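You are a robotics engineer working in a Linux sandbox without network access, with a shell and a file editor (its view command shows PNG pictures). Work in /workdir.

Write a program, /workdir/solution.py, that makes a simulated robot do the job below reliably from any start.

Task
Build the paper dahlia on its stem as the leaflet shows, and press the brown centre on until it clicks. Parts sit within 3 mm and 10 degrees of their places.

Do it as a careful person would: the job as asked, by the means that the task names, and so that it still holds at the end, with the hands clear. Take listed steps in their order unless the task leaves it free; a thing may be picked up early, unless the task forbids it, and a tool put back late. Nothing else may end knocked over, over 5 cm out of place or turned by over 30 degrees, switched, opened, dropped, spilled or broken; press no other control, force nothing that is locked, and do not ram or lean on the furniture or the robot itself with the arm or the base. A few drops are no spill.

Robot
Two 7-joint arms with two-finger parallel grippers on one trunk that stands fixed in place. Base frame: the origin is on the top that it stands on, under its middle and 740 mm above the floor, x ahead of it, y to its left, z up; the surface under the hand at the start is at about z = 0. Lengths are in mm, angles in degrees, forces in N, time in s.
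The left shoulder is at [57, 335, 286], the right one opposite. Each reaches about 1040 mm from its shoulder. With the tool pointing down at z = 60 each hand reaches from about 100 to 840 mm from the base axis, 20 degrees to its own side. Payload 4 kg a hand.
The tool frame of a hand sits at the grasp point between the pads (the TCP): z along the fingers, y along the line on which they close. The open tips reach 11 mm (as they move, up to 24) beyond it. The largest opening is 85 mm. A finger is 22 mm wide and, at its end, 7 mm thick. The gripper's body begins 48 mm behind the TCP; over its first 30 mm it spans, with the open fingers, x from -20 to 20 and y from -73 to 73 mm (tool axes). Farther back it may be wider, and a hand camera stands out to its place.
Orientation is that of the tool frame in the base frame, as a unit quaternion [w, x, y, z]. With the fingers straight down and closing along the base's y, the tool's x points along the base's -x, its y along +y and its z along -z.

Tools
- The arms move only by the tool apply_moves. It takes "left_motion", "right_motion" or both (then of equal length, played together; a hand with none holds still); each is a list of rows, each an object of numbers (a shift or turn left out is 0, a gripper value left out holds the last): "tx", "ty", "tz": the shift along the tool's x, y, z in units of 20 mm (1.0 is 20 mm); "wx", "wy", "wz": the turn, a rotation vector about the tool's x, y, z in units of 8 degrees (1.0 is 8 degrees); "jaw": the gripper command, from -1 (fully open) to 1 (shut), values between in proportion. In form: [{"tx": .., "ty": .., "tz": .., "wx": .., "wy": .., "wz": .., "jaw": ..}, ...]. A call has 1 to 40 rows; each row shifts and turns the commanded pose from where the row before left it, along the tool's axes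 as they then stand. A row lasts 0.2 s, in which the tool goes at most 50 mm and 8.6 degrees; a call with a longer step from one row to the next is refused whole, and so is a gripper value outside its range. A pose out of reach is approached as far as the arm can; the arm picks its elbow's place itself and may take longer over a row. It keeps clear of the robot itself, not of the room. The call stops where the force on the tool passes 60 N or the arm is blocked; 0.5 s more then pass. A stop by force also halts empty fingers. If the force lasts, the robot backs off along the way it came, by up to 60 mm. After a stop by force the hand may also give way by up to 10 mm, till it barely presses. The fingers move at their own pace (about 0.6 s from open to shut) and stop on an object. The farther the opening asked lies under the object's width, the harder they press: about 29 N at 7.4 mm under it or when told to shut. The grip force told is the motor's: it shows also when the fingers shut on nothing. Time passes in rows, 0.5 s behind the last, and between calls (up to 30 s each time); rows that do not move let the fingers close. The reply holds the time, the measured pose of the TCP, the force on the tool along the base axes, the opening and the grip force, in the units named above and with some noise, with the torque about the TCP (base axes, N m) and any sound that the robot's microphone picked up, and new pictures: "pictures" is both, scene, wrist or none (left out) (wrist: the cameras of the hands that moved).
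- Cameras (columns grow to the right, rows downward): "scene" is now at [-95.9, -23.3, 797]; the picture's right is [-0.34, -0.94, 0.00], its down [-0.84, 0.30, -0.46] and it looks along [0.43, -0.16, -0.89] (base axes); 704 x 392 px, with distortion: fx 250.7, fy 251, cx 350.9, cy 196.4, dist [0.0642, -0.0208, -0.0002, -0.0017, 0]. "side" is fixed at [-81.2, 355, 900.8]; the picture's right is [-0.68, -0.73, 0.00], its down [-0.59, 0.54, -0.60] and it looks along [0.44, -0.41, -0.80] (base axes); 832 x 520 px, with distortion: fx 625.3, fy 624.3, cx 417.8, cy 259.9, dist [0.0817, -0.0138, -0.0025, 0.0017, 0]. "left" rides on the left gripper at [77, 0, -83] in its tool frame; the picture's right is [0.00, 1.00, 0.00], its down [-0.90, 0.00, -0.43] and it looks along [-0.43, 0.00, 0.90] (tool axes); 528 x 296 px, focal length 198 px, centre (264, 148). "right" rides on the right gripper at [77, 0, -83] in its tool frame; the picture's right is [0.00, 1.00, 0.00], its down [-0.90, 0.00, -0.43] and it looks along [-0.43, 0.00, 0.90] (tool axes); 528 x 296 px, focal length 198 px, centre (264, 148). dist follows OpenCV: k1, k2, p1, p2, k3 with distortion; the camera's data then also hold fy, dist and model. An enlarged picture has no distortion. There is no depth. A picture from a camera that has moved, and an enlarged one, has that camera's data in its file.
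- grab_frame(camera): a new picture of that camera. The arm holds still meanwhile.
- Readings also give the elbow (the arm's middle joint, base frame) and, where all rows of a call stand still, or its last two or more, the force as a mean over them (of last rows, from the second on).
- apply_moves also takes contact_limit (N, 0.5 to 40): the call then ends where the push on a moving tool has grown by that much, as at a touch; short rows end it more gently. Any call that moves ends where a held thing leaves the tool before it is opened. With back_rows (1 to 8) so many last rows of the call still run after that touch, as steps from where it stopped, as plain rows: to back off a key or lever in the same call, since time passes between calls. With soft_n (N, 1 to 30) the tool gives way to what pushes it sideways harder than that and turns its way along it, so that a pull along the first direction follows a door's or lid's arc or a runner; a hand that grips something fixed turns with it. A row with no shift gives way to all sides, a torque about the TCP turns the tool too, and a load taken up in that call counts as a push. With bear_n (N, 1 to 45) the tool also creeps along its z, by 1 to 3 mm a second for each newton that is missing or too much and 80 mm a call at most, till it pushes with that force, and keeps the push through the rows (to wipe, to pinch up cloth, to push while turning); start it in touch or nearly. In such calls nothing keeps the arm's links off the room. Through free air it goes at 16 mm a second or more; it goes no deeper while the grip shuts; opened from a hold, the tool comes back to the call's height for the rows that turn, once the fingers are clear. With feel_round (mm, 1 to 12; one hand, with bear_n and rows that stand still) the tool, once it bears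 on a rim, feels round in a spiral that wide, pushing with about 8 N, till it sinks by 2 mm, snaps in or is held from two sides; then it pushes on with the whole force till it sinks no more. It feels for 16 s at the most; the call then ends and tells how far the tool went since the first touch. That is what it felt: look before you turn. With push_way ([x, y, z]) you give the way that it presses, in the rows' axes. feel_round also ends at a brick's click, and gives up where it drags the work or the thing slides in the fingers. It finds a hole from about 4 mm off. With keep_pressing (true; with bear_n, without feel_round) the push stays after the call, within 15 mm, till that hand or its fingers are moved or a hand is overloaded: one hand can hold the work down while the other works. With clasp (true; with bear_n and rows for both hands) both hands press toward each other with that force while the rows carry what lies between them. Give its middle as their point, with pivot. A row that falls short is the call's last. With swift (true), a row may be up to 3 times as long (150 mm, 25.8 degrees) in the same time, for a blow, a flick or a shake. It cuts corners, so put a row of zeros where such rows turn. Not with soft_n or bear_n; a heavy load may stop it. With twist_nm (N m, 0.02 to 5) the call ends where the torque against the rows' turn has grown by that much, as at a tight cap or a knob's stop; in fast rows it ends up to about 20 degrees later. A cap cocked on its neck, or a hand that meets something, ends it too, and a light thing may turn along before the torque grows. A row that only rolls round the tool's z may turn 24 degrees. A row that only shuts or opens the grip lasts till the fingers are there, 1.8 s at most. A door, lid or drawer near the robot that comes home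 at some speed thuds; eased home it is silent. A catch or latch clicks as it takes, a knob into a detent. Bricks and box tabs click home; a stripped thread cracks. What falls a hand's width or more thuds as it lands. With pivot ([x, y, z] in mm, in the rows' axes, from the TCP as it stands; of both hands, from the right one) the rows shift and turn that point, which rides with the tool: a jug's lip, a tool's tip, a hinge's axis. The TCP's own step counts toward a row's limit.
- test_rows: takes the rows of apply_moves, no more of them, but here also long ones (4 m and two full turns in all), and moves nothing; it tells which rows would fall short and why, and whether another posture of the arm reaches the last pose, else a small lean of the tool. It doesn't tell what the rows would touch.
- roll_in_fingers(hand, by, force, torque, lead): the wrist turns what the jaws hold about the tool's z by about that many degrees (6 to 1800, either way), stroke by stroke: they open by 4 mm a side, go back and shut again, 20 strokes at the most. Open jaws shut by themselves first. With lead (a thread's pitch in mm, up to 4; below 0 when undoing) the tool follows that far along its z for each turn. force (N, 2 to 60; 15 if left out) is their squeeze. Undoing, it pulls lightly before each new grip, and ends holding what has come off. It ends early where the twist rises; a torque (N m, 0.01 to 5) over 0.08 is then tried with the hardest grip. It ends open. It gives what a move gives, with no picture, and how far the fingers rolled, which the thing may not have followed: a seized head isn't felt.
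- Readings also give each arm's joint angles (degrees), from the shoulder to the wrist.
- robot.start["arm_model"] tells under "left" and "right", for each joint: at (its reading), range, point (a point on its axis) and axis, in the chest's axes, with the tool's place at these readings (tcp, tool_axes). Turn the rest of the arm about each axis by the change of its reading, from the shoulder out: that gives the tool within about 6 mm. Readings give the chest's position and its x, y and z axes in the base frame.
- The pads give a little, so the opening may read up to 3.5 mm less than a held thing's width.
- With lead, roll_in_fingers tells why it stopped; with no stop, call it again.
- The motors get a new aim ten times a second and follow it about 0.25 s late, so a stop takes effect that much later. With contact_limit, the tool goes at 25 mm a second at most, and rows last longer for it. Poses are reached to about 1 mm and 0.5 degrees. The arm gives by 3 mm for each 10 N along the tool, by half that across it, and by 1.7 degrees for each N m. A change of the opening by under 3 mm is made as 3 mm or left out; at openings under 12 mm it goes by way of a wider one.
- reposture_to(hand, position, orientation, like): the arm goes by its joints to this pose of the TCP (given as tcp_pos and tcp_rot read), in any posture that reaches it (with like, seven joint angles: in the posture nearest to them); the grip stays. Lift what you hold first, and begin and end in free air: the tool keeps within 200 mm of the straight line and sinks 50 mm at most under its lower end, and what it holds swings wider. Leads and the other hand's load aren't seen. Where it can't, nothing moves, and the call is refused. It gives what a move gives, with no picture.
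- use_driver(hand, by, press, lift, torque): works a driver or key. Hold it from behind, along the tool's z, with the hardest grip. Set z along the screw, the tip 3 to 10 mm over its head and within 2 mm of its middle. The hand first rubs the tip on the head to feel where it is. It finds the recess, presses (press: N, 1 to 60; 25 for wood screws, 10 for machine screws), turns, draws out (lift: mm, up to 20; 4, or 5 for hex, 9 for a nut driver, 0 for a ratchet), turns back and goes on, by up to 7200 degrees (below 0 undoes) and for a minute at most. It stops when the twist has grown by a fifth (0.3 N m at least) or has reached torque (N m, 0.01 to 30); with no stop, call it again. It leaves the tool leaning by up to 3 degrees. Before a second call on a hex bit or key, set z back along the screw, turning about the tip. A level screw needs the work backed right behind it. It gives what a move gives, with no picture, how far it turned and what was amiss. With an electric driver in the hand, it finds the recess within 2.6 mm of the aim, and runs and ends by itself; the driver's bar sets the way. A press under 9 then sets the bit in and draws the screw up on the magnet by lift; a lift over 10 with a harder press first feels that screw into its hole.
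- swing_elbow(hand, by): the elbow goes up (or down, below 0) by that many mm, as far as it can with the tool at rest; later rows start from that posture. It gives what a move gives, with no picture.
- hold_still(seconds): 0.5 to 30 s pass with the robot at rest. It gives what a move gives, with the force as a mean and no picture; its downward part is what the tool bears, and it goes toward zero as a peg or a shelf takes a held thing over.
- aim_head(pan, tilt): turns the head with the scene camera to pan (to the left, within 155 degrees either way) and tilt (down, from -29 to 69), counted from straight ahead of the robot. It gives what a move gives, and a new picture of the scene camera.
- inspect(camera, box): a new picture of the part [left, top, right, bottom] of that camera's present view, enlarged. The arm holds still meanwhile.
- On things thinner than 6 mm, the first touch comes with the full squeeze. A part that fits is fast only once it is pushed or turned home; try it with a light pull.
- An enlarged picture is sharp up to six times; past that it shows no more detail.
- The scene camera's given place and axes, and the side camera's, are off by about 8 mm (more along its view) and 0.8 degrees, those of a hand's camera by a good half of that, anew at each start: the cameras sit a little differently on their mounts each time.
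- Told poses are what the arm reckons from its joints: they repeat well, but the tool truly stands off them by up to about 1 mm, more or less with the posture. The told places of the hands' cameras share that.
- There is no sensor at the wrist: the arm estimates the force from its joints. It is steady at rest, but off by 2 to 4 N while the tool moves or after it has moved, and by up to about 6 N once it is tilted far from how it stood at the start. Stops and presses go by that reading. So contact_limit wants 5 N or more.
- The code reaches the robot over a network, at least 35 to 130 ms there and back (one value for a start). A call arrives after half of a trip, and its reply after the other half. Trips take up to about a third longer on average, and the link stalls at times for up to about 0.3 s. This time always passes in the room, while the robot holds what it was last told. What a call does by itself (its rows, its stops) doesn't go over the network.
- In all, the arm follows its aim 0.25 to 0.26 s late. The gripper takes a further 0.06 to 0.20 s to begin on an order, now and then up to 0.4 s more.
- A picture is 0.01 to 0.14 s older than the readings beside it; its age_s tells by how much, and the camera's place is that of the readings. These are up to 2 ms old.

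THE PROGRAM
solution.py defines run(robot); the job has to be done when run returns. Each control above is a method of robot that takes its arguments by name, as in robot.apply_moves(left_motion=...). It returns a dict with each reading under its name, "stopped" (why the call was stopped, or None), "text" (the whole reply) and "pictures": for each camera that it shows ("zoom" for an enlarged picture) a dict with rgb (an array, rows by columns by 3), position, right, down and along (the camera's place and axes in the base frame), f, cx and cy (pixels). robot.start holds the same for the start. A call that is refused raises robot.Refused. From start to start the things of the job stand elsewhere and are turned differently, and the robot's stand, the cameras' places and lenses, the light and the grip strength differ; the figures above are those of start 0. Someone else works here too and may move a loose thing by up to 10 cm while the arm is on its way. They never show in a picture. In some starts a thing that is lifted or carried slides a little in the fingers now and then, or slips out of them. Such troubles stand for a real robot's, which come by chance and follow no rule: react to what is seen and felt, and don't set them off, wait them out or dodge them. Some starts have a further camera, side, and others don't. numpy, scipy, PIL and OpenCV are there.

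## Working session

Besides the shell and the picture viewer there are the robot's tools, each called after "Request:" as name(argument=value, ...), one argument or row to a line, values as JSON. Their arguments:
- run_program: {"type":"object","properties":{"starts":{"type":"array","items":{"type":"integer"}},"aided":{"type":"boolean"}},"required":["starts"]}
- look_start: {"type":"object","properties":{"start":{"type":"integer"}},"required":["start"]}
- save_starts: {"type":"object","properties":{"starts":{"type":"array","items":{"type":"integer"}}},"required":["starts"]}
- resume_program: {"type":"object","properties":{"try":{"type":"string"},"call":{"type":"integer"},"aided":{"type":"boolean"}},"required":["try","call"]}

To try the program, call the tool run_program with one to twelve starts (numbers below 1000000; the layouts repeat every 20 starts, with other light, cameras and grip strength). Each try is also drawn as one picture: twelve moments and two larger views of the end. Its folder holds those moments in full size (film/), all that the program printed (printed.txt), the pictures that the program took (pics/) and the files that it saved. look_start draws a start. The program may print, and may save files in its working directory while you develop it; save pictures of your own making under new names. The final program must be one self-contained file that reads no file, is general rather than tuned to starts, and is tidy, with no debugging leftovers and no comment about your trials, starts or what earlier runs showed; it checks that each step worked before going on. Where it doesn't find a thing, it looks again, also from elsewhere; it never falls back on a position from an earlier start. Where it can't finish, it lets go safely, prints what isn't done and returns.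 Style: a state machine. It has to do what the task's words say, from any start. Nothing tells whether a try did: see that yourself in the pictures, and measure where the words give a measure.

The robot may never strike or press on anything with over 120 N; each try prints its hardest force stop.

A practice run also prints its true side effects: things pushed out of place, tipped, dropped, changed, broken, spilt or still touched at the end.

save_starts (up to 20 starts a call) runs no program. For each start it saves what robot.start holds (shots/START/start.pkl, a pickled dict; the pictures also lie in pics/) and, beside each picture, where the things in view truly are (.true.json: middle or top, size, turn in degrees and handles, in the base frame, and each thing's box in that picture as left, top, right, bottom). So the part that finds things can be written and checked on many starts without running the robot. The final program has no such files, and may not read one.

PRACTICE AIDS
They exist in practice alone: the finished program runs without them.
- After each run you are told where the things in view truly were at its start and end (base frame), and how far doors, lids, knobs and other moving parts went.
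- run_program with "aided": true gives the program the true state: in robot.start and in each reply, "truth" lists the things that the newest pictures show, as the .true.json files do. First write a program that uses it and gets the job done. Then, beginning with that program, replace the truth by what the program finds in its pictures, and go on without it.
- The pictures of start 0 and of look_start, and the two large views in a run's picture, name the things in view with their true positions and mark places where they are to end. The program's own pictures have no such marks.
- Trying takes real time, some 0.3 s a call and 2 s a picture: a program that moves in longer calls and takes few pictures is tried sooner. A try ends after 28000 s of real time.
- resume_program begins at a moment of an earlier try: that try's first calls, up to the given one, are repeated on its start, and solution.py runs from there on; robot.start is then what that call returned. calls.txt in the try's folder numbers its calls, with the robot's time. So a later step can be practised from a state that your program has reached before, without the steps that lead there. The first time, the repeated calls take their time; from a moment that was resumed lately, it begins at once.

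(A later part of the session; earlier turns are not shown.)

```bash
cd /workdir && ls && wc -l src/* && cat build.sh && cat src/a_geometry.py
```

```text
a.txt
b.txt
build.sh
cal.py
chk.py
col.py
ctrl_calyx.npy
ctrl_large.npy
ctrl_largest.npy
ctrl_medium.npy
ctrl_small.npy
ctrl_stamen.npy
exp
hub.py
lib0.py
lib1.py
main.py
mkset.py
mont.py
pics
q.py
q2.py
q3.py
raw.py
runs
set1.pkl
shape.py
shape2.py
shape3.py
shape4.py
shape_calyx.npy
shape_large.npy
shape_largest.npy
shape_medium.npy
shape_small.npy
shape_stamen.npy
shots
solution.py
src
src_v1
src_v2
start0
t_cap.py
t_dim.py
t_edge.py
t_exam.py
t_loc.py
t_room.py
tab.py
vis.py
  224 src/a_geometry.py
  313 src/b_vision.py
  133 src/c_room.py
  172 src/d_arm.py
   71 src/dev.py
  516 src/e_job.py
 1429 total
cd /workdir; cat src/a_geometry.py src/b_vision.py src/c_room.py src/d_arm.py src/e_job.py > main.py
if [ "$1" = final ]; then cp main.py solution.py; else cat main.py src/dev.py "$@" > solution.py; fi
"""Builds the paper dahlia on its stem and presses the brown centre on.

The head camera finds the things on the table. The hand cameras, calibrated on the stem, measure
each part where it lies, in the fingers and on the stem, by matching a model of its shape.
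Lengths are in mm, angles in degrees, forces in N.
"""
import heapq
from dataclasses import dataclass
from enum import Enum, auto
from itertools import product

import cv2
import numpy as np
from scipy.optimize import least_squares

# ---------------------------------------------------------------------------------------------
# Geometry
# ---------------------------------------------------------------------------------------------

UP = np.array([0.0, 0.0, 1.0])
FINGERS_DOWN = np.diag([-1.0, 1.0, -1.0])


def norm(vectors):
    return np.linalg.norm(vectors, axis=-1)


def unit(vectors):
    return vectors / np.maximum(norm(vectors), 1e-9)[..., None]


def wrap(angle, period=360.0):
    return (angle + period / 2) % period - period / 2


def bearing(vector):
    return np.degrees(np.arctan2(vector[1], vector[0]))


def turn(x, y, z):
    """The rotation matrix of a rotation vector."""
    return cv2.Rodrigues(np.radians([x, y, z]))[0]


def turn_vector(matrix):
    return np.degrees(cv2.Rodrigues(matrix)[0].ravel())


def lean_to(axis):
    """The rotation vector that takes the vertical to this axis by the shortest way."""
    hinge = np.array([1e-7 - axis[1], axis[0], 0])
    return unit(hinge) * np.degrees(np.arctan2(norm(hinge), axis[2]))


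def circle(radius, height, count):
    angles = np.arange(count) * 2 * np.pi / count
    return np.stack([radius * np.cos(angles), radius * np.sin(angles), np.full(count, height)], 1)


def solid(profile, count=32):
    """Points on a body of revolution, given as (radius, height) pairs."""
    return np.vstack([circle(radius, height, count) for radius, height in profile])


class Pose:
    """A place and three axes. Calling it maps points from its own frame to the outer one."""

    def __init__(self, at=(0, 0, 0), axes=np.eye(3)):
        self.at, self.axes = np.array(at, float), axes

    def __call__(self, points):
        return np.asarray(points) @ self.axes.T + self.at

    def __matmul__(self, other):
        return Pose(self(other.at), self.axes @ other.axes)

    def inverse(self):
        return Pose(-self.at @ self.axes, self.axes.T)

    def shifted(self, shift):
        return Pose(self.at + shift, self.axes)

    def raised_to(self, height):
        return Pose([*self.at[:2], height], self.axes)

    def spun(self, angle):
        return Pose(self.at, self.axes @ turn(0, 0, angle))

    def turned(self, vector, pivot):
        """Turned by a rotation vector about a point, both in the outer frame."""
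        return Pose(pivot, turn(*vector)) @ self.shifted(-pivot)

    def nudged(self, step):
        """Shifted by the first three numbers and turned by the last three, in the outer axes."""
        return Pose(self.at + step[:3], turn(*step[3:]) @ self.axes)

    @property
    def axis(self):
        return self.axes[:, 2]

    @property
    def tilt(self):
        return norm(lean_to(self.axis))

    @property
    def yaw(self):
        return bearing((turn(*-lean_to(self.axis)) @ self.axes)[:, 0])


# ---------------------------------------------------------------------------------------------
# The kit
# ---------------------------------------------------------------------------------------------

MAT_TOP = 9.0
STAND_FOOT = ((52, 0), (52, 28))
COLLAR_RADIUS, COLLAR_TOP = 12.0, 85.0
PIN_TOP = 155.0
PIN = ((3, COLLAR_TOP), (3, PIN_TOP - 3), (1.5, PIN_TOP))
LEAVES = np.array(list(product((-69, 69), (-20, 20), (42, 72)))) @ turn(0, 0, 22).T
HUB_HEIGHT, HOLE_RADIUS = 10.0, 3.2
HUB = ((10, 0), (10, HUB_HEIGHT))
CAP = ((11.9, 0.4), (11.9, 20.8), (9, 25.5))
LEAFLET_HEIGHT, LEAFLET_SLOPE = 265.0, 0.52


def petal_ring(fold, length, slopes, half_widths, cup, short=None):
    """The four-cornered faces of a ring of petals, with a long petal along x.

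    slopes and half_widths run from a petal's root to its tip, and cup says how far its edges curl
    up. With short (share of the length, rise at the root, extra slope), a shorter petal stands
    between each two long ones.
    """
    steps = length * np.array([0.2, 0.2, 0.15, 0.15, 0.15, 0.15])
    width = np.array(half_widths)
    curl = cup * width ** 2 / width.max()
    kinds = []
    for share, rise, steeper in [(1, 0, 0)] + ([short] if short else []):
        slope = np.radians(np.add(slopes, steeper))
        out = 8.5 + np.append(0, np.cumsum(share * steps * np.cos(slope)))
        up = 1.5 + rise + np.append(0, np.cumsum(share * steps * np.sin(slope)))
        bend = np.interp(np.arange(7), np.arange(6) + 0.5, slope)
        edge = np.stack([out - curl * np.sin(bend), width, up + curl * np.cos(bend)], 1)
        kinds.append(np.stack([edge, np.stack([out, 0 * out, up], 1), edge * [1, -1, 1]], 1))
    petals = kinds * fold
    mesh = np.array([petal @ turn(0, 0, 360 * k / len(petals)).T for k, petal in enumerate(petals)])
    corners = [mesh[:, :-1, :-1], mesh[:, 1:, :-1], mesh[:, 1:, 1:], mesh[:, :-1, 1:]]
    return np.stack(corners, 3).reshape(-1, 4, 3)


@dataclass
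class Colour:
    hue: tuple
    saturation: tuple


@dataclass
class Grip:
    """How a part is held.

    The pads close on its axis at the height pinch and reach bite beyond. Once they touch it they
    are told to close by squeeze, which narrows the part by the share give.
    """
    width: float
    pinch: float
    bite: float
    opened: float
    squeeze: float
    give: float = 0.0


@dataclass(eq=False)
class Part:
    """A part's frame has its origin under the middle of its core and its z along the hole."""
    name: str
    colour: Colour
    fold: int
    faces: np.ndarray
    core: tuple
    grip: Grip

    def __post_init__(self):
        self.points = np.vstack([self.faces.reshape(-1, 3), solid(self.core)])
        self.radius = norm(self.points[:, :2]).max()
        self.height = self.points[:, 2].max()
        self.middle = UP * self.height / 2
        self.period = 360 / self.fold
        self.is_ring = len(self.faces) > 0


def hub_grip(bite):
    return Grip(width=20, pinch=8, bite=bite, opened=25, squeeze=8)


LEAF_GREEN = Colour((68, 128), (0.42, 1))
MAT_GREEN = Colour((135, 185), (0.18, 0.8))

CALYX = Part('calyx', LEAF_GREEN, 6,
             petal_ring(6, 46.4, (10, 5, 3, 2, 5, 2), (2.1, 3.5, 4.9, 7.3, 10.5, 7.2, 1.7), 0.09),
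             HUB, hub_grip(4))
LARGEST = Part('largest petal ring', Colour((312, 344), (0.6, 1)), 7,
               petal_ring(7, 73.8, (1, 5, 9, 12, 13, 9), (3.7, 5.9, 8.4, 13.1, 13.4, 7.8, 0.5),
                          0.13, (0.92, 0.7, 0.8)),
               HUB, hub_grip(4))
LARGE = Part('large petal ring', Colour((345, 366), (0.72, 1)), 7,
             petal_ring(7, 62.5, (-2, 8, 19, 28, 33, 27), (3.5, 5.3, 8.4, 13.7, 13.9, 8.4, 2.3),
                        0.1, (0.924, 0.5, 1.8)),
             HUB, hub_grip(3.7))
MEDIUM = Part('medium petal ring', Colour((5, 30), (0.55, 1)), 6,
              petal_ring(6, 57.3, (2, 15, 31, 46, 52, 44), (2.6, 5.1, 8.2, 12.2, 11.5, 6.3, 1),
                         0.14, (0.933, 0.6, 2.6)),
              HUB, hub_grip(3.3))
SMALL = Part('small petal ring', Colour((335, 378), (0.17, 0.68)), 6,
             petal_ring(6, 49.5, (0, 9, 40, 60, 72, 69), (2.7, 3.5, 5.7, 8.9, 9.6, 6.6, 2),
                        0.38, (0.96, -0.1, 3.9)),
             HUB, hub_grip(3))
STAMENS = Part('stamen ring', Colour((30, 62), (0.5, 1)), 10,
               petal_ring(10, 29.1, (-4, 38, 59, 70, 80, 83), (2.4, 1.5, 2.3, 2.9, 2.9, 2.3, 1.4),
                          0.39, (0.951, 0.6, 3.8)),
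               HUB, Grip(width=48.8, pinch=21, bite=6, opened=56, squeeze=3.4, give=0.014))
CENTRE = Part('brown centre', Colour((2, 36), (0.5, 1)), 360, np.zeros((0, 4, 3)),
              CAP, Grip(width=24, pinch=20, bite=6, opened=36, squeeze=8))

LEAFLET_ORDER = (CALYX, LARGEST, LARGE, MEDIUM, SMALL, STAMENS, CENTRE)
```

```bash
cd /workdir && cat src/b_vision.py
```

```text
# ---------------------------------------------------------------------------------------------
# Seeing
# ---------------------------------------------------------------------------------------------

def sample(image, pixels):
    spots = pixels.reshape(len(pixels), -1, 2).astype(np.float32)
    values = cv2.remap(image, spots, None, cv2.INTER_LINEAR, borderMode=cv2.BORDER_REPLICATE)
    return values.reshape(pixels.shape[:-1] + image.shape[2:])


def coloured(hsv, colour):
    """Where a picture has this colour, leaving out the faint tint that it casts into shadows."""
    hue, saturation, value = np.moveaxis(hsv, -1, 0)
    mask = (hue - colour.hue[0]) % 360 < colour.hue[1] - colour.hue[0]
    mask &= (saturation > colour.saturation[0]) & (saturation <= colour.saturation[1])
    chroma = saturation * value
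    mask &= chroma > 0.025
    return mask & (chroma > 0.14 * np.percentile(chroma[mask], 75)) if mask.any() else mask


class View:
    """A picture with its camera. mount corrects the told camera pose; hidden bodies are ignored."""

    def __init__(self, picture, mount=np.zeros(6), hidden=()):
        self.image = cv2.GaussianBlur(np.asarray(picture['rgb'], np.float32), (0, 0), 0.8)
        self.hsv = cv2.cvtColor(self.image / 255, cv2.COLOR_RGB2HSV)
        self.size = np.array(self.image.shape[1::-1])
        self.focal = np.array([picture['f'], picture.get('fy', picture['f'])], float)
        self.middle = np.array([picture['cx'], picture['cy']]) - 0.5
        axes = np.stack([picture['right'], picture['down'], picture['along']], 1)
        self.told = Pose(picture['position'], axes)
        self.remount(mount)
        self.usable = 1 - self.draw(hulls=hidden)

    def hide(self, part, pose):
        drawn = self.draw(pose(part.faces), [pose(solid(part.core))])
        self.usable *= 1 - cv2.dilate(drawn, np.ones((5, 5)))

    def remount(self, mount):
        self.camera = self.told @ Pose(mount[:3], turn(*mount[3:]))

    def project(self, points):
        seen = (points - self.camera.at) @ self.camera.axes
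        return self.middle + self.focal * seen[..., :2] / np.maximum(seen[..., 2:], 1)

    def ray(self, pixel):
        return self.camera.axes @ unit(np.append((pixel - self.middle) / self.focal, 1))

    def scale(self, point):
        """Pixels for each mm at this point."""
        return self.focal[0] / max((point - self.camera.at) @ self.camera.axis, 1)

    def shows(self, pixels):
        inside = ((pixels > 2) & (pixels < self.size - 3)).all(-1)
        return inside & (sample(self.usable, pixels) > 0.5)

    def draw(self, faces=(), hulls=(), shrink=1):
        """The mask that these faces and convex bodies cover."""
        def corners(points):
            pixels = (self.project(points) + 0.5) / shrink - 0.5
            return np.round(16 * np.clip(pixels, -3e4, 3e4)).astype(np.int32)

        mask = np.zeros(self.size[::-1] // shrink, np.uint8)
        for face in corners(faces) if len(faces) else ():
            cv2.fillConvexPoly(mask, face, 1, shift=4)
        for body in hulls:
            cv2.fillConvexPoly(mask, cv2.convexHull(corners(body)), 1, shift=4)
        return mask.astype(np.float32)

    def contrast(self, pixels, normals, offsets):
        """The colour step across an edge and the brightness, at each offset along its normal."""
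        across = normals[:, None, None]
        along = across[..., ::-1] * [-1, 1] * np.arange(-3, 4, 1.5)[:, None]
        spots = pixels[:, None, None] + offsets[:, None, None] * across + along
        ahead = sample(self.image, spots + 0.75 * across).mean(2)
        behind = sample(self.image, spots - 0.75 * across).mean(2)
        return norm(ahead - behind), norm(ahead + behind) / 2

    def find_edges(self, pixels, normals, reach):
        """For each pixel: how far along its normal the likeliest edge lies, and how sure it is."""
        offsets = np.arange(-np.ceil(reach) - 1, np.ceil(reach) + 1.1, 0.5)
        step, brightness = self.contrast(pixels, normals, offsets)
        peaks = (step[:, 1:-1] >= step[:, :-2]) & (step[:, 1:-1] > step[:, 2:])
        strength = np.pad(peaks, ((0, 0), (1, 1))) * step / (brightness + 40)
        best = (np.sqrt(strength) * np.exp(-0.5 * (offsets / reach) ** 2)).argmax(1)
        each = np.arange(len(best))
        before, at, after = (step[each, best + k] for k in (-1, 0, 1))
        between = 0.25 * (before - after) / np.minimum(before - 2 * at + after, -1e-9)
        sureness = np.clip((strength[each, best] - 0.008) / 0.04, 0, 1) * self.shows(pixels)
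        return offsets[best] + np.clip(between, -0.5, 0.5), sureness


class Silhouettes:
    """Compares a part's model with the patches of its colour in some views."""

    def __init__(self, part, views, shrink=1):
        def shrunk(view, mask):
            size = tuple(int(side) for side in view.size // shrink)
            return cv2.resize(mask.astype(np.float32), size, interpolation=cv2.INTER_AREA)

        self.part, self.views, self.shrink = part, views, shrink
        self.core = solid(part.core)
        self.masks = [shrunk(view, coloured(view.hsv, part.colour)) for view in views]
        self.usable = [shrunk(view, view.usable) for view in views]

    def drawn(self, pose):
        faces, core = pose(self.part.faces), pose(self.core)
        return [view.draw(faces, [core], self.shrink) for view in self.views]

    def misfit(self, pose, blur):
        """The difference between model and pictures, blurred by that many pixels."""
        skip = max(1, int(blur))
        return np.concatenate([
            cv2.GaussianBlur((drawn - mask) * usable, (0, 0), blur)[::skip, ::skip].ravel()
            for drawn, mask, usable in zip(self.drawn(pose), self.masks, self.usable)])

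    def fit(self, pose, blurs, give):
        """Gauss-Newton steps on the pose; give is how far each coordinate is likely to be off."""
        pixel = self.shrink / np.mean([view.scale(pose.at) for view in self.views])
        centred, back = pose @ Pose(self.part.middle), Pose(-self.part.middle)
        total = np.zeros(6)
        for blur in blurs:
            def misfit(step):
                return self.misfit(centred.nudged(total + step) @ back, blur)

            probe = 0.5 * blur * pixel * np.repeat([1, np.degrees(1 / self.part.radius)], 3)
            error = misfit(np.zeros(6))
            slopes = np.stack([(misfit(step) - misfit(-step)) / 2 for step in np.diag(probe)], 1)
            weighted = slopes.T / (1 + (error / 0.5) ** 2)
            pull = 0.5 * (probe / give) ** 2
            total -= probe * np.linalg.solve(weighted @ slopes + np.diag(pull + 1e-3),
                                             weighted @ error + pull * total / probe)
        return centred.nudged(total) @ back

    def cost(self, pose):
        return np.sum(self.misfit(pose, 1) ** 2)

    def best_spin(self, pose):
        count = 12 if self.part.is_ring else 1
        return min((pose.spun(self.part.period * k / count) for k in range(count)), key=self.cost)

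    def overlap(self, pose):
        """Intersection over union in the worst view, not counting colour far from the model."""
        shares = []
        for view, drawn, mask, usable in zip(self.views, self.drawn(pose), self.masks, self.usable):
            margin = int(12 * view.scale(pose.at) / self.shrink) | 1
            near = cv2.dilate(drawn, np.ones((margin, margin))) * usable
            shares.append((drawn * mask * near).sum() / ((np.maximum(drawn, mask) * near).sum() + 1))
        return min(shares)


def rim_edge(view, pose, radius, height, count):
    """Model points on a circle, with the edge's normals in the picture."""
    points = circle(radius, height, count)
    pixels = view.project(pose(points))
    return points, unit(np.roll(pixels, -1, 0) - np.roll(pixels, 1, 0))[:, ::-1] * [1, -1]


def hull_edge(view, pose, profile, count):
    """Model points on the outline of a body of revolution, with its normals in the picture."""
    points = solid(profile, 96)
    pixels = view.project(pose(points))
    order = cv2.convexHull(pixels.astype(np.float32), returnPoints=False)[:, 0]
    order = np.append(order, order[0])
    sides = np.diff(pixels[order], axis=0)
    run = np.append(0, np.cumsum(norm(sides)))
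    at = (np.arange(count) + 0.5) * run[-1] / count
    spread = np.stack([np.interp(at, run, points[order, k]) for k in range(3)], 1)
    return spread, unit(sides[np.searchsorted(run, at) - 1])[:, ::-1] * [1, -1]


def joined(*edges):
    return tuple(np.vstack(column) for column in zip(*edges))


def stand_edges(view, pose):
    return joined(hull_edge(view, pose, PIN, 90), hull_edge(view, pose, STAND_FOOT, 70),
                  rim_edge(view, pose, COLLAR_RADIUS, COLLAR_TOP, 40))


def petal_edge(view, pose, part):
    """Model points on the outline of the petals, with its normals in the picture."""
    roots, tips = (part.faces[:, ends].reshape(-1, 3) for ends in ([0, 3], [1, 2]))
    points = np.vstack([roots + share * (tips - roots) for share in (0.25, 0.75)])
    normals = unit(view.project(pose(tips)) - view.project(pose(roots)))[:, ::-1] * [1, -1]
    normals, pixels = np.vstack([normals, normals]), view.project(pose(points))
    covered = view.draw(pose(part.faces), [pose(solid(part.core))])
    free = sample(covered, pixels + 2.5 * normals) + sample(covered, pixels - 2.5 * normals)
    outline = np.abs(free - 1) < 0.3
    return points[outline], normals[outline]


def part_edges(part):
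    """A function that gives the part's outline and the rims on the side that the camera sees."""
    def edges(view, pose):
        from_above = pose.inverse()(view.camera.at)[2] > part.middle[2]
        radius, height = part.core[-1 if from_above else 0]
        outline = petal_edge(view, pose, part) if part.is_ring else hull_edge(view, pose, CAP, 100)
        hole = [rim_edge(view, pose, HOLE_RADIUS, height, 20)] if part.is_ring or not from_above else []
        return joined(outline, rim_edge(view, pose, radius, height, 40), *hole)
    return edges


def fit_edges(views, edges, place, give, reaches):
    """Fits the numbers from which place(numbers, view) makes a pose to the edges in the views.

    Returns them with the share of the model's edge that was found where it belongs.
    """
    def offsets(numbers):
        return np.concatenate([
            ((view.project(place(numbers, view)(points)) * normals).sum(1) - seen) / spread
            for view, (points, normals, seen, spread) in zip(views, matches)])

    def residuals(numbers):
        error = offsets(numbers)
        worth = weights * min(1, 50 * len(views) / len(weights))
        return np.append(np.sign(error) * np.sqrt(worth * np.log1p(error ** 2)), numbers / give)

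    numbers = np.zeros(len(give))
    for reach in reaches:
        matches, weights, shown = [], [], 0
        for view in views:
            pose = place(numbers, view)
            points, normals = edges(view, pose)
            pixels = view.project(pose(points))
            span = max(reach * view.scale(pose(points.mean(0))), 1.5)
            offset, sureness = view.find_edges(pixels, normals, span)
            matches.append((points, normals, (pixels * normals).sum(1) + offset, max(0.3 * span, 0.5)))
            weights = np.append(weights, sureness)
            shown += view.shows(pixels).sum()
        numbers = least_squares(residuals, numbers, x_scale=give, max_nfev=8).x
    return numbers, ((np.abs(offsets(numbers)) < 2) & (weights > 0.3)).sum() / max(shown, 1)


def fit_pose(views, edges, pose, give, reaches):
    step, share = fit_edges(views, edges, lambda step, _: pose.nudged(step), np.array(give), reaches)
    return pose.nudged(step), share


def scan_edges(view, edges, pose, span, pitch):
    """The level shift of the pose, within span, at which the model's edges have most contrast."""
    points, normals = edges(view, pose)
    line = np.arange(-span, span + 0.01, pitch)
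    shifts = np.array(list(product(line, line, [0])))
    pixels = view.project(pose(points) + shifts[:, None])
    gap = max(1, 0.7 * pitch * view.scale(pose.at))
    image = cv2.GaussianBlur(view.image, (0, 0), gap)
    ahead, behind = sample(image, pixels + gap * normals), sample(image, pixels - gap * normals)
    step = norm(ahead - behind) / (norm(ahead + behind) / 2 + 40)
    return pose.shifted(shifts[(np.minimum(step, 0.25) * view.shows(pixels)).sum(1).argmax()])


def calibrate(views, rough):
    """Finds a hand camera's mount and the stand's place that agree with all its views of it."""
    marks = np.vstack([circle(10, COLLAR_TOP, 4), circle(50, 28, 4), [UP * PIN_TOP] * 4])
    seen = []
    for view in views:
        near = scan_edges(view, stand_edges, rough, 20, 1.5)
        pose, _ = fit_pose([view], stand_edges, near, (5, 5, 4, 0.6, 0.6, 0.1), (3, 2, 1, 0.5))
        seen.append(view.project(pose(marks)))

    def place(numbers, view):
        view.remount(numbers[:6])
        return rough.shifted([*numbers[6:], 0])

    def mark_errors(numbers):
        poses = [place(numbers, view) for view in views]
        return np.ravel([view.project(pose(marks)) for view, pose in zip(views, poses)]) - np.ravel(seen)

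    first = least_squares(mark_errors, np.zeros(8), loss='soft_l1').x
    rest, share = fit_edges(views, stand_edges, lambda rest, view: place(first + rest, view),
                            np.array([5, 5, 5, 0.5, 0.5, 0.5, 5, 5]), (1.5, 1, 0.5, 0.3))
    return (first + rest)[:6], place(first + rest, views[0]), share


def match(part, views, guesses, give=(3, 3, 3, 4, 4, 4)):
    """The pose, from any of the guesses, whose edges fit best, and the share of them that does."""
    edges = part_edges(part)
    fits = [fit_pose(views, edges, guess, give, (3, 2, 1.5, 1, 0.6)) for guess in guesses]
    pose, _ = max(fits, key=lambda fit: fit[1] + 0.02 * fit[0].axis[2])
    return fit_pose(views, edges, pose, give, (1, 0.6))


def locate(part, views, near):
    """The pose of a part that lies somehow near this point, and how well its model fits."""
    rough, fine = Silhouettes(part, views, 4), Silhouettes(part, views, 2)
    lines, sums = np.eye(3) * 1e-3, near * 1e-3
    for view in views:
        mask = coloured(view.hsv, part.colour).astype(np.uint8)
        size = int(4 * view.scale(near)) | 1
        _, _, stats, middles = cv2.connectedComponentsWithStats(
            cv2.morphologyEx(mask, cv2.MORPH_CLOSE, np.ones((size, size))))
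        if len(middles) < 2:
            return Pose(near), 0
        appeal = stats[1:, cv2.CC_STAT_AREA] / (100 + norm(middles[1:] - view.project(near)))
        ray = view.ray(middles[1 + appeal.argmax()])
        across = np.eye(3) - np.outer(ray, ray)
        lines, sums = lines + across, sums + across @ view.camera.at
    middle = np.linalg.solve(lines, sums)

    if part.is_ring:
        leans = [(0, 0), (180, 0), *product([30], range(0, 360, 60)), *product([140], range(0, 360, 90))]
    else:
        leans = [(0, 0), (180, 0), *product([90], range(0, 360, 45))]
    give = np.array([20, 20, 20, 30, 30, 30])
    poses = [Pose(middle, turn(0, 0, way) @ turn(lean, 0, 0)) @ Pose(-part.middle) for lean, way in leans]
    poses = [rough.best_spin(rough.fit(pose, (5, 4, 3, 3), give)) for pose in poses]
    poses = [fine.best_spin(rough.fit(pose, (2, 1.5, 1), give)) for pose in sorted(poses, key=rough.cost)[:5]]
    poses = sorted((fine.fit(pose, (2, 1.5, 1), give) for pose in poses), key=fine.cost)[:3]
    poses.append(poses[0] @ Pose(2 * part.middle, turn(180, 0, 0)))
    pose, share = match(part, views, poses + [pose.spun(part.period / 2) for pose in poses])
    return pose, share * (fine.overlap(pose) > 0.5)
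```

```bash
cd /workdir && cat src/c_room.py src/d_arm.py
```

```text
# ---------------------------------------------------------------------------------------------
# The table
# ---------------------------------------------------------------------------------------------

class Setback(Exception):
    """A step has not worked."""


class TopView:
    """A view redrawn as a map of the table."""

    PITCH = 2.0
    GRID = np.stack(np.meshgrid(np.arange(40, 700, PITCH), np.arange(-640, 640, PITCH), MAT_TOP,
                                indexing='ij'), -1)[:, :, 0]

    def __init__(self, view):
        pixels = view.project(self.GRID)
        self.shown = view.shows(pixels)
        self.hsv = cv2.cvtColor(sample(view.image, pixels) / 255, cv2.COLOR_RGB2HSV)
        self.whiteness = self.hsv[..., 2] * (1 - self.hsv[..., 1])

    def patches(self, mask, gap, speck):
        """The points of each patch, largest first, with gaps closed and specks removed."""
        def disc(size):
            return cv2.getStructuringElement(cv2.MORPH_ELLIPSE, (int(size / self.PITCH) | 1,) * 2)

        mask = cv2.morphologyEx((mask & self.shown).astype(np.uint8), cv2.MORPH_CLOSE, disc(gap))
        count, labels = cv2.connectedComponents(cv2.morphologyEx(mask, cv2.MORPH_OPEN, disc(speck)))
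        return sorted((self.GRID[labels == k] for k in range(1, count)), key=len, reverse=True)

    def whiteness_near(self, point):
        return np.percentile(self.whiteness[norm(self.GRID - point) < 55], 85)

    def sightings(self, part):
        """The places where this part may lie, the likeliest first."""
        def oddness(patch):
            return abs(np.log(len(patch) * self.PITCH ** 2 / (2.8 * part.radius ** 2)))

        patches = self.patches(coloured(self.hsv, part.colour), gap=0.4 * part.radius, speck=10)
        return [patch.mean(0) + part.middle for patch in sorted(patches, key=oddness) if oddness(patch) < 1.6]


class Room:
    """Where the mat, the stand, the leaflet and the parts are."""

    ROBOT_POSTS = (((57, 335), 50, 0, 335), ((57, -335), 50, 0, 335), ((0, 0), 60, 0, 800))

    def __init__(self, view):
        top = TopView(view)
        self.mat, self.mat_reach = self.find_mat(top)
        self.stand = self.find_stand(top, view)
        self.leaflet, self.leaflet_reach = self.find_leaflet(top)
        self.built, self.loose = [], {}

    @staticmethod
    def find_mat(top):
        patches = top.patches(coloured(top.hsv, MAT_GREEN), gap=20, speck=30)
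        if not patches:
            raise Setback('the mat is not in sight')
        middle, sides, angle = cv2.minAreaRect(patches[0][:, :2].astype(np.float32))
        to_the_right = wrap(angle + 90 * (sides[1] > sides[0]) + 90, 180) - 90
        return Pose([*middle, MAT_TOP]).spun(to_the_right), np.sort(sides)[::-1] / 2

    def find_stand(self, top, view):
        """The stand is the green thing over a pale foot. It stands square on the mat."""
        greens = [patch.mean(0) for patch in top.patches(coloured(top.hsv, LEAF_GREEN), 30, 10)]
        greens = [point for point in greens if self.mat_margin(point) > 0]
        leaves = max(greens, key=top.whiteness_near, default=None)
        if leaves is None or top.whiteness_near(leaves) < 1.3 * np.median(top.whiteness):
            raise Setback('the stand is not in sight')
        ray = leaves - view.camera.at
        under = leaves + ray * [1, 1, 0] * LEAVES[:, 2].mean() / ray[2]
        return scan_edges(view, stand_edges, Pose(under, self.mat.axes), 30, 2)

    def find_leaflet(self, top):
        """The pose of the middle of the leaflet's lower edge, and half its width."""
        level = (top.whiteness_near(self.stand.at) + np.median(top.whiteness)) / 2
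        paper = (top.whiteness > level) & (top.hsv[..., 1] < 0.3) & (top.GRID[..., 0] > self.stand.at[0] + 100)
        patches = top.patches(paper, gap=30, speck=20)
        if not patches:
            raise Setback('the leaflet is not in sight')
        sheet = patches[0]
        sides = sheet[sheet[:, 0] < sheet[:, 0].min() + 40, 1]
        lanes = np.unique(sides)[10:-10]
        fronts = np.array([sheet[sheet[:, 1] == lane, 0].min() for lane in lanes])
        half = len(lanes) // 2
        slope = np.median((fronts[-half:] - fronts[:half]) / (lanes[-half:] - lanes[:half]))
        middle = [np.median(fronts - slope * (lanes - lanes.mean())), lanes.mean(), 0]
        return Pose(middle).spun(-np.degrees(np.arctan(slope))), np.ptp(sides) / 2

    def move_stand_to(self, place):
        """Corrects the map by the stand's place as the hand cameras have measured it."""
        shift = place - self.stand.at
        self.stand, self.mat, self.leaflet = (pose.shifted(shift) for pose in (self.stand, self.mat, self.leaflet))

    def mat_margin(self, point):
        return (self.mat_reach - np.abs(self.mat.inverse()(point)[:2])).min()

    def seat(self, part):
        return self.stand.shifted(UP * (COLLAR_TOP + HUB_HEIGHT * LEAFLET_ORDER.index(part)))

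    def flower_radius(self):
        return max([norm(LEAVES[:, :2]).max()] + [part.radius for part in self.built])

    def leaflet_body(self):
        corners = product((-self.leaflet_reach - 10, self.leaflet_reach + 10), (0, LEAFLET_HEIGHT + 10))
        return self.leaflet([(LEAFLET_SLOPE * height, side, height) for side, height in corners])

    def flower_bodies(self):
        stem = solid(((COLLAR_RADIUS, 0), (COLLAR_RADIUS, COLLAR_TOP), (5, PIN_TOP)))
        parts = [self.seat(part)(1.08 * part.points) for part in self.built]
        return [self.stand(stem), self.stand(LEAVES)] + parts

    def clearance(self, centres, radii, flower=True):
        """The least gap between these balls and what stands on the table or belongs to the robot."""
        posts = list(self.ROBOT_POSTS)
        posts += [(point[:2], part.radius + 5, 0, MAT_TOP + part.height) for part, point in self.loose.items()]
        if flower:
            axis, floor = self.stand.at[:2], self.stand.at[2]
            posts += [(axis, 68, 0, floor + LEAVES[:, 2].max()), (axis, COLLAR_RADIUS, 0, floor + PIN_TOP)]
            posts += [(axis, part.radius, self.seat(part).at[2], self.seat(part).at[2] + part.height)
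                      for part in self.built]
        gaps = []
        for axis, radius, low, high in posts:
            aside = np.maximum(norm(centres[..., :2] - axis) - radius, 0)
            gaps.append(np.hypot(aside, centres[..., 2] - np.clip(centres[..., 2], low, high)))
        x, y, z = np.moveaxis(self.leaflet.inverse()(centres), -1, 0)
        outside = [(LEAFLET_SLOPE * z - x) / np.hypot(1, LEAFLET_SLOPE), np.abs(y) - self.leaflet_reach,
                   z - LEAFLET_HEIGHT]
        gaps.append(norm(np.maximum(np.stack(outside, -1), 0)))
        return (np.min(gaps, 0) - radii).min(-1)


# ---------------------------------------------------------------------------------------------
# The arms
#
# A hand's pose has its origin at the TCP, z towards the wrist and y along the closing line.
# ---------------------------------------------------------------------------------------------

WIDE_OPEN = 85.0
TRAVEL_HEIGHT = 230.0
WRIST = np.array([0, 0, 309.4])
WRIST_RANGE = (252.0, 724.0)
HAND_CAMERA = Pose((-77, 0, 83), turn(0, 154.5, 0) @ turn(0, 0, 90))
HAND_FOCAL, HAND_PICTURE = 198.0, np.array([528, 296])
HAND_BALLS = np.array([(0, -40, 62, 26), (0, 40, 62, 26), (-82, -10, 92, 25), (-82, 10, 92, 25),
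                       (-55, -25, 175, 30), (-55, 25, 175, 30), *product([0], [0], range(110, 340, 45), [48])])


def finger_length(opening):
    """How far the fingertips reach beyond the TCP."""
    return np.interp(opening, (19, 25, 40, 55, 70, 85), (24, 23.8, 22.6, 20, 16.2, 10.8))


def finger_bodies(opening):
    """Convex bodies around the fingers and their links."""
    tip, pad = -finger_length(opening), opening / 2
    finger = [(12, pad, tip - 1), (12, pad + 9, tip - 1), (10, pad + 17, tip + 6),
              (13, pad, tip + 40), (15, pad + 26, tip + 40)]
    links = [(20, pad, tip + 34), (20, pad + 26, tip + 34), (22, 5, 62), (22, 0.45 * pad + 58, 50)]
    return [np.vstack([np.multiply(body, (front, side, 1)) for front in (1, -1)])
            for body in (finger, links) for side in (1, -1)]


class Arm:
    """One arm. mount corrects its camera's pose, and bias is how far off it reckons the stem to be."""

    def __init__(self, robot, side):
        self.robot, self.side = robot, side
        self.sign = 1 if side == 'left' else -1
        self.shoulder = np.array([57, 335 * self.sign, 286])
        self.rest = Pose((400, 500 * self.sign, 420)).spun(70 * self.sign)
        self.mount = np.zeros(6)
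        self.bias = np.zeros(3)
        self.sounds = ''
        self.note(robot.start)
        self.asked_opening = self.opening

    def note(self, reply):
        w, *vector = reply[f'{self.side}_tcp_rot']
        angle = np.degrees(2 * np.arctan2(norm(vector), w))
        self.pose = Pose(reply[f'{self.side}_tcp_pos'], turn(*angle * unit(np.array(vector))) @ FINGERS_DOWN)
        self.opening = reply[f'{self.side}_width']
        self.grip_force = reply[f'{self.side}_grasp_force']
        self.last_joint = reply[f'{self.side}_joint angles'][-1]
        self.sounds += str(reply.get('heard', ''))

    def heading(self, pose):
        return bearing(pose(WRIST) - self.shoulder)

    def winding(self, pose):
        """How far the wrist is rolled from the end of its range: 0 to 360."""
        return self.sign * (pose.yaw - self.heading(pose)) % 360

    def wound(self, at, winding):
        """The upright hand at this place, with the wrist rolled that far."""
        return Pose(at).spun(self.heading(Pose(at)) + self.sign * winding)

    def slack(self, pose):
        """How far the wrist is from being too near the shoulder or too far from it."""
        distance = norm(pose(WRIST) - self.shoulder)
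        return min(distance - WRIST_RANGE[0], WRIST_RANGE[1] - distance)

    def rows(self, goals, step, angle):
        """Rows that lead through the goals and roll the wrist the way that its range allows."""
        here, rows = self.pose, []
        guess = self.heading(here) + self.sign * (180 - self.last_joint)
        yaw = guess + wrap(here.yaw - guess)
        for goal in goals:
            roll = wrap(goal.yaw - yaw)
            if abs(roll) > 30:
                roll = self.heading(goal) + self.sign * self.winding(goal) - yaw
            start, lean, shift = here.at, lean_to(here.axis), goal.at - here.at
            tip = lean_to(goal.axis) - lean
            count = int(max(norm(shift) / step, (abs(roll) + norm(tip)) / angle)) + 1
            for share in np.arange(1, count + 1) / count:
                there = Pose(start + share * shift, turn(*lean + share * tip)).spun(yaw + share * roll)
                change = here.inverse() @ there
                numbers = [*FINGERS_DOWN @ change.at / 20, *FINGERS_DOWN @ turn_vector(change.axes) / 8]
                rows.append(dict(zip(('tx', 'ty', 'tz', 'wx', 'wy', 'wz'), map(float, numbers))))
                here = there
            yaw += roll
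        return rows

    def play(self, rows, **limits):
        """Returns why the rows were stopped, or None."""
        for first in range(0, len(rows), 40):
            reply = self.robot.apply_moves(**{f'{self.side}_motion': rows[first:first + 40]}, **limits)
            self.note(reply)
            if reply['stopped']:
                return reply['stopped']
        return None

    def reaches(self, *goals):
        reply = self.robot.test_rows(**{f'{self.side}_motion': self.rows(goals, 150, 40)})
        return 'short' not in reply['text']

    def go(self, *goals, step=45):
        stopped = self.play(self.rows(goals, step, 8))
        if stopped:
            raise Setback(f'the {self.side} arm was stopped: {stopped}')
        error = self.pose.inverse() @ goals[-1]
        if norm(error.at) > 25 or norm(turn_vector(error.axes)) > 10:
            raise Setback(f'the {self.side} arm fell short')

    def travel(self, goal, step=45):
        """Goes to a goal at travel height or above, rising to that height first."""
        rise = [self.pose.raised_to(TRAVEL_HEIGHT)] if self.pose.at[2] < TRAVEL_HEIGHT - 10 else []
        self.go(*rise, goal, step=step)

    def park(self):
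        if norm(self.pose.at - self.rest.at) > 30:
            self.travel(self.rest)

    def settle(self, goal):
        """Creeps up on a nearby goal, against the friction of the joints."""
        for _ in range(6):
            error = goal.at - self.pose.at
            if norm(error) < 0.45 and norm(turn_vector(goal.axes @ self.pose.axes.T)) < 0.6:
                return
            self.go(goal.shifted(-0.25 * error * (norm(error) < 2)), step=10)

    def feel(self, shift, limit=6):
        """Shifts the hand gently and returns how much of the way a touch has left undone."""
        goal, way, left = self.pose.shifted(shift), unit(shift), np.inf
        for _ in range(4):
            stopped = self.play(self.rows([goal], 2, 2), contact_limit=limit)
            before, left = left, (goal.at - self.pose.at) @ way
            if not stopped or left < 2.5 or before - left < 1:
                break
            self.go(self.pose.shifted(-3 * way))
        return left

    def set_opening(self, opening):
        if max(abs(opening - self.opening), abs(opening - self.asked_opening)) > 3:
            self.asked_opening = opening
            self.play([{'jaw': float(1 - 2 * opening / WIDE_OPEN)}])

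    def close(self, grip):
        """Narrows the opening try by try until the pads just touch, so that they do not strike."""
        for opening in grip.width - 0.6 * np.arange(1, 10):
            self.set_opening(opening + 4)
            self.set_opening(opening)
            if self.grip_force > 0.6 or self.opening > opening + 0.9:
                break
        self.set_opening(opening - grip.squeeze)

    def holds(self, part):
        return self.asked_opening + 1.2 < self.opening < part.grip.width + 3

    def look(self, point=None, radius=None, hidden=()):
        """A view from the hand's camera, enlarged around the point if there is one."""
        self.note(self.robot.hold_still(seconds=0.5))
        if point is None:
            picture = self.robot.grab_frame(camera=self.side)['pictures'][self.side]
        else:
            x, y, depth = (self.pose @ HAND_CAMERA).inverse()(point)
            middle = np.clip(HAND_PICTURE / 2 + HAND_FOCAL * np.array([x, y]) / depth, 0, HAND_PICTURE)
            half = max(HAND_FOCAL * radius / depth, 25)
            box = np.clip([middle - half, middle + half], 0, HAND_PICTURE).round().astype(int)
            picture = self.robot.inspect(camera=self.side, box=box.ravel().tolist())['pictures']['zoom']
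        fingers = [self.pose(body) for body in finger_bodies(self.opening)]
        return View(picture, self.mount, [*hidden, *fingers])
```

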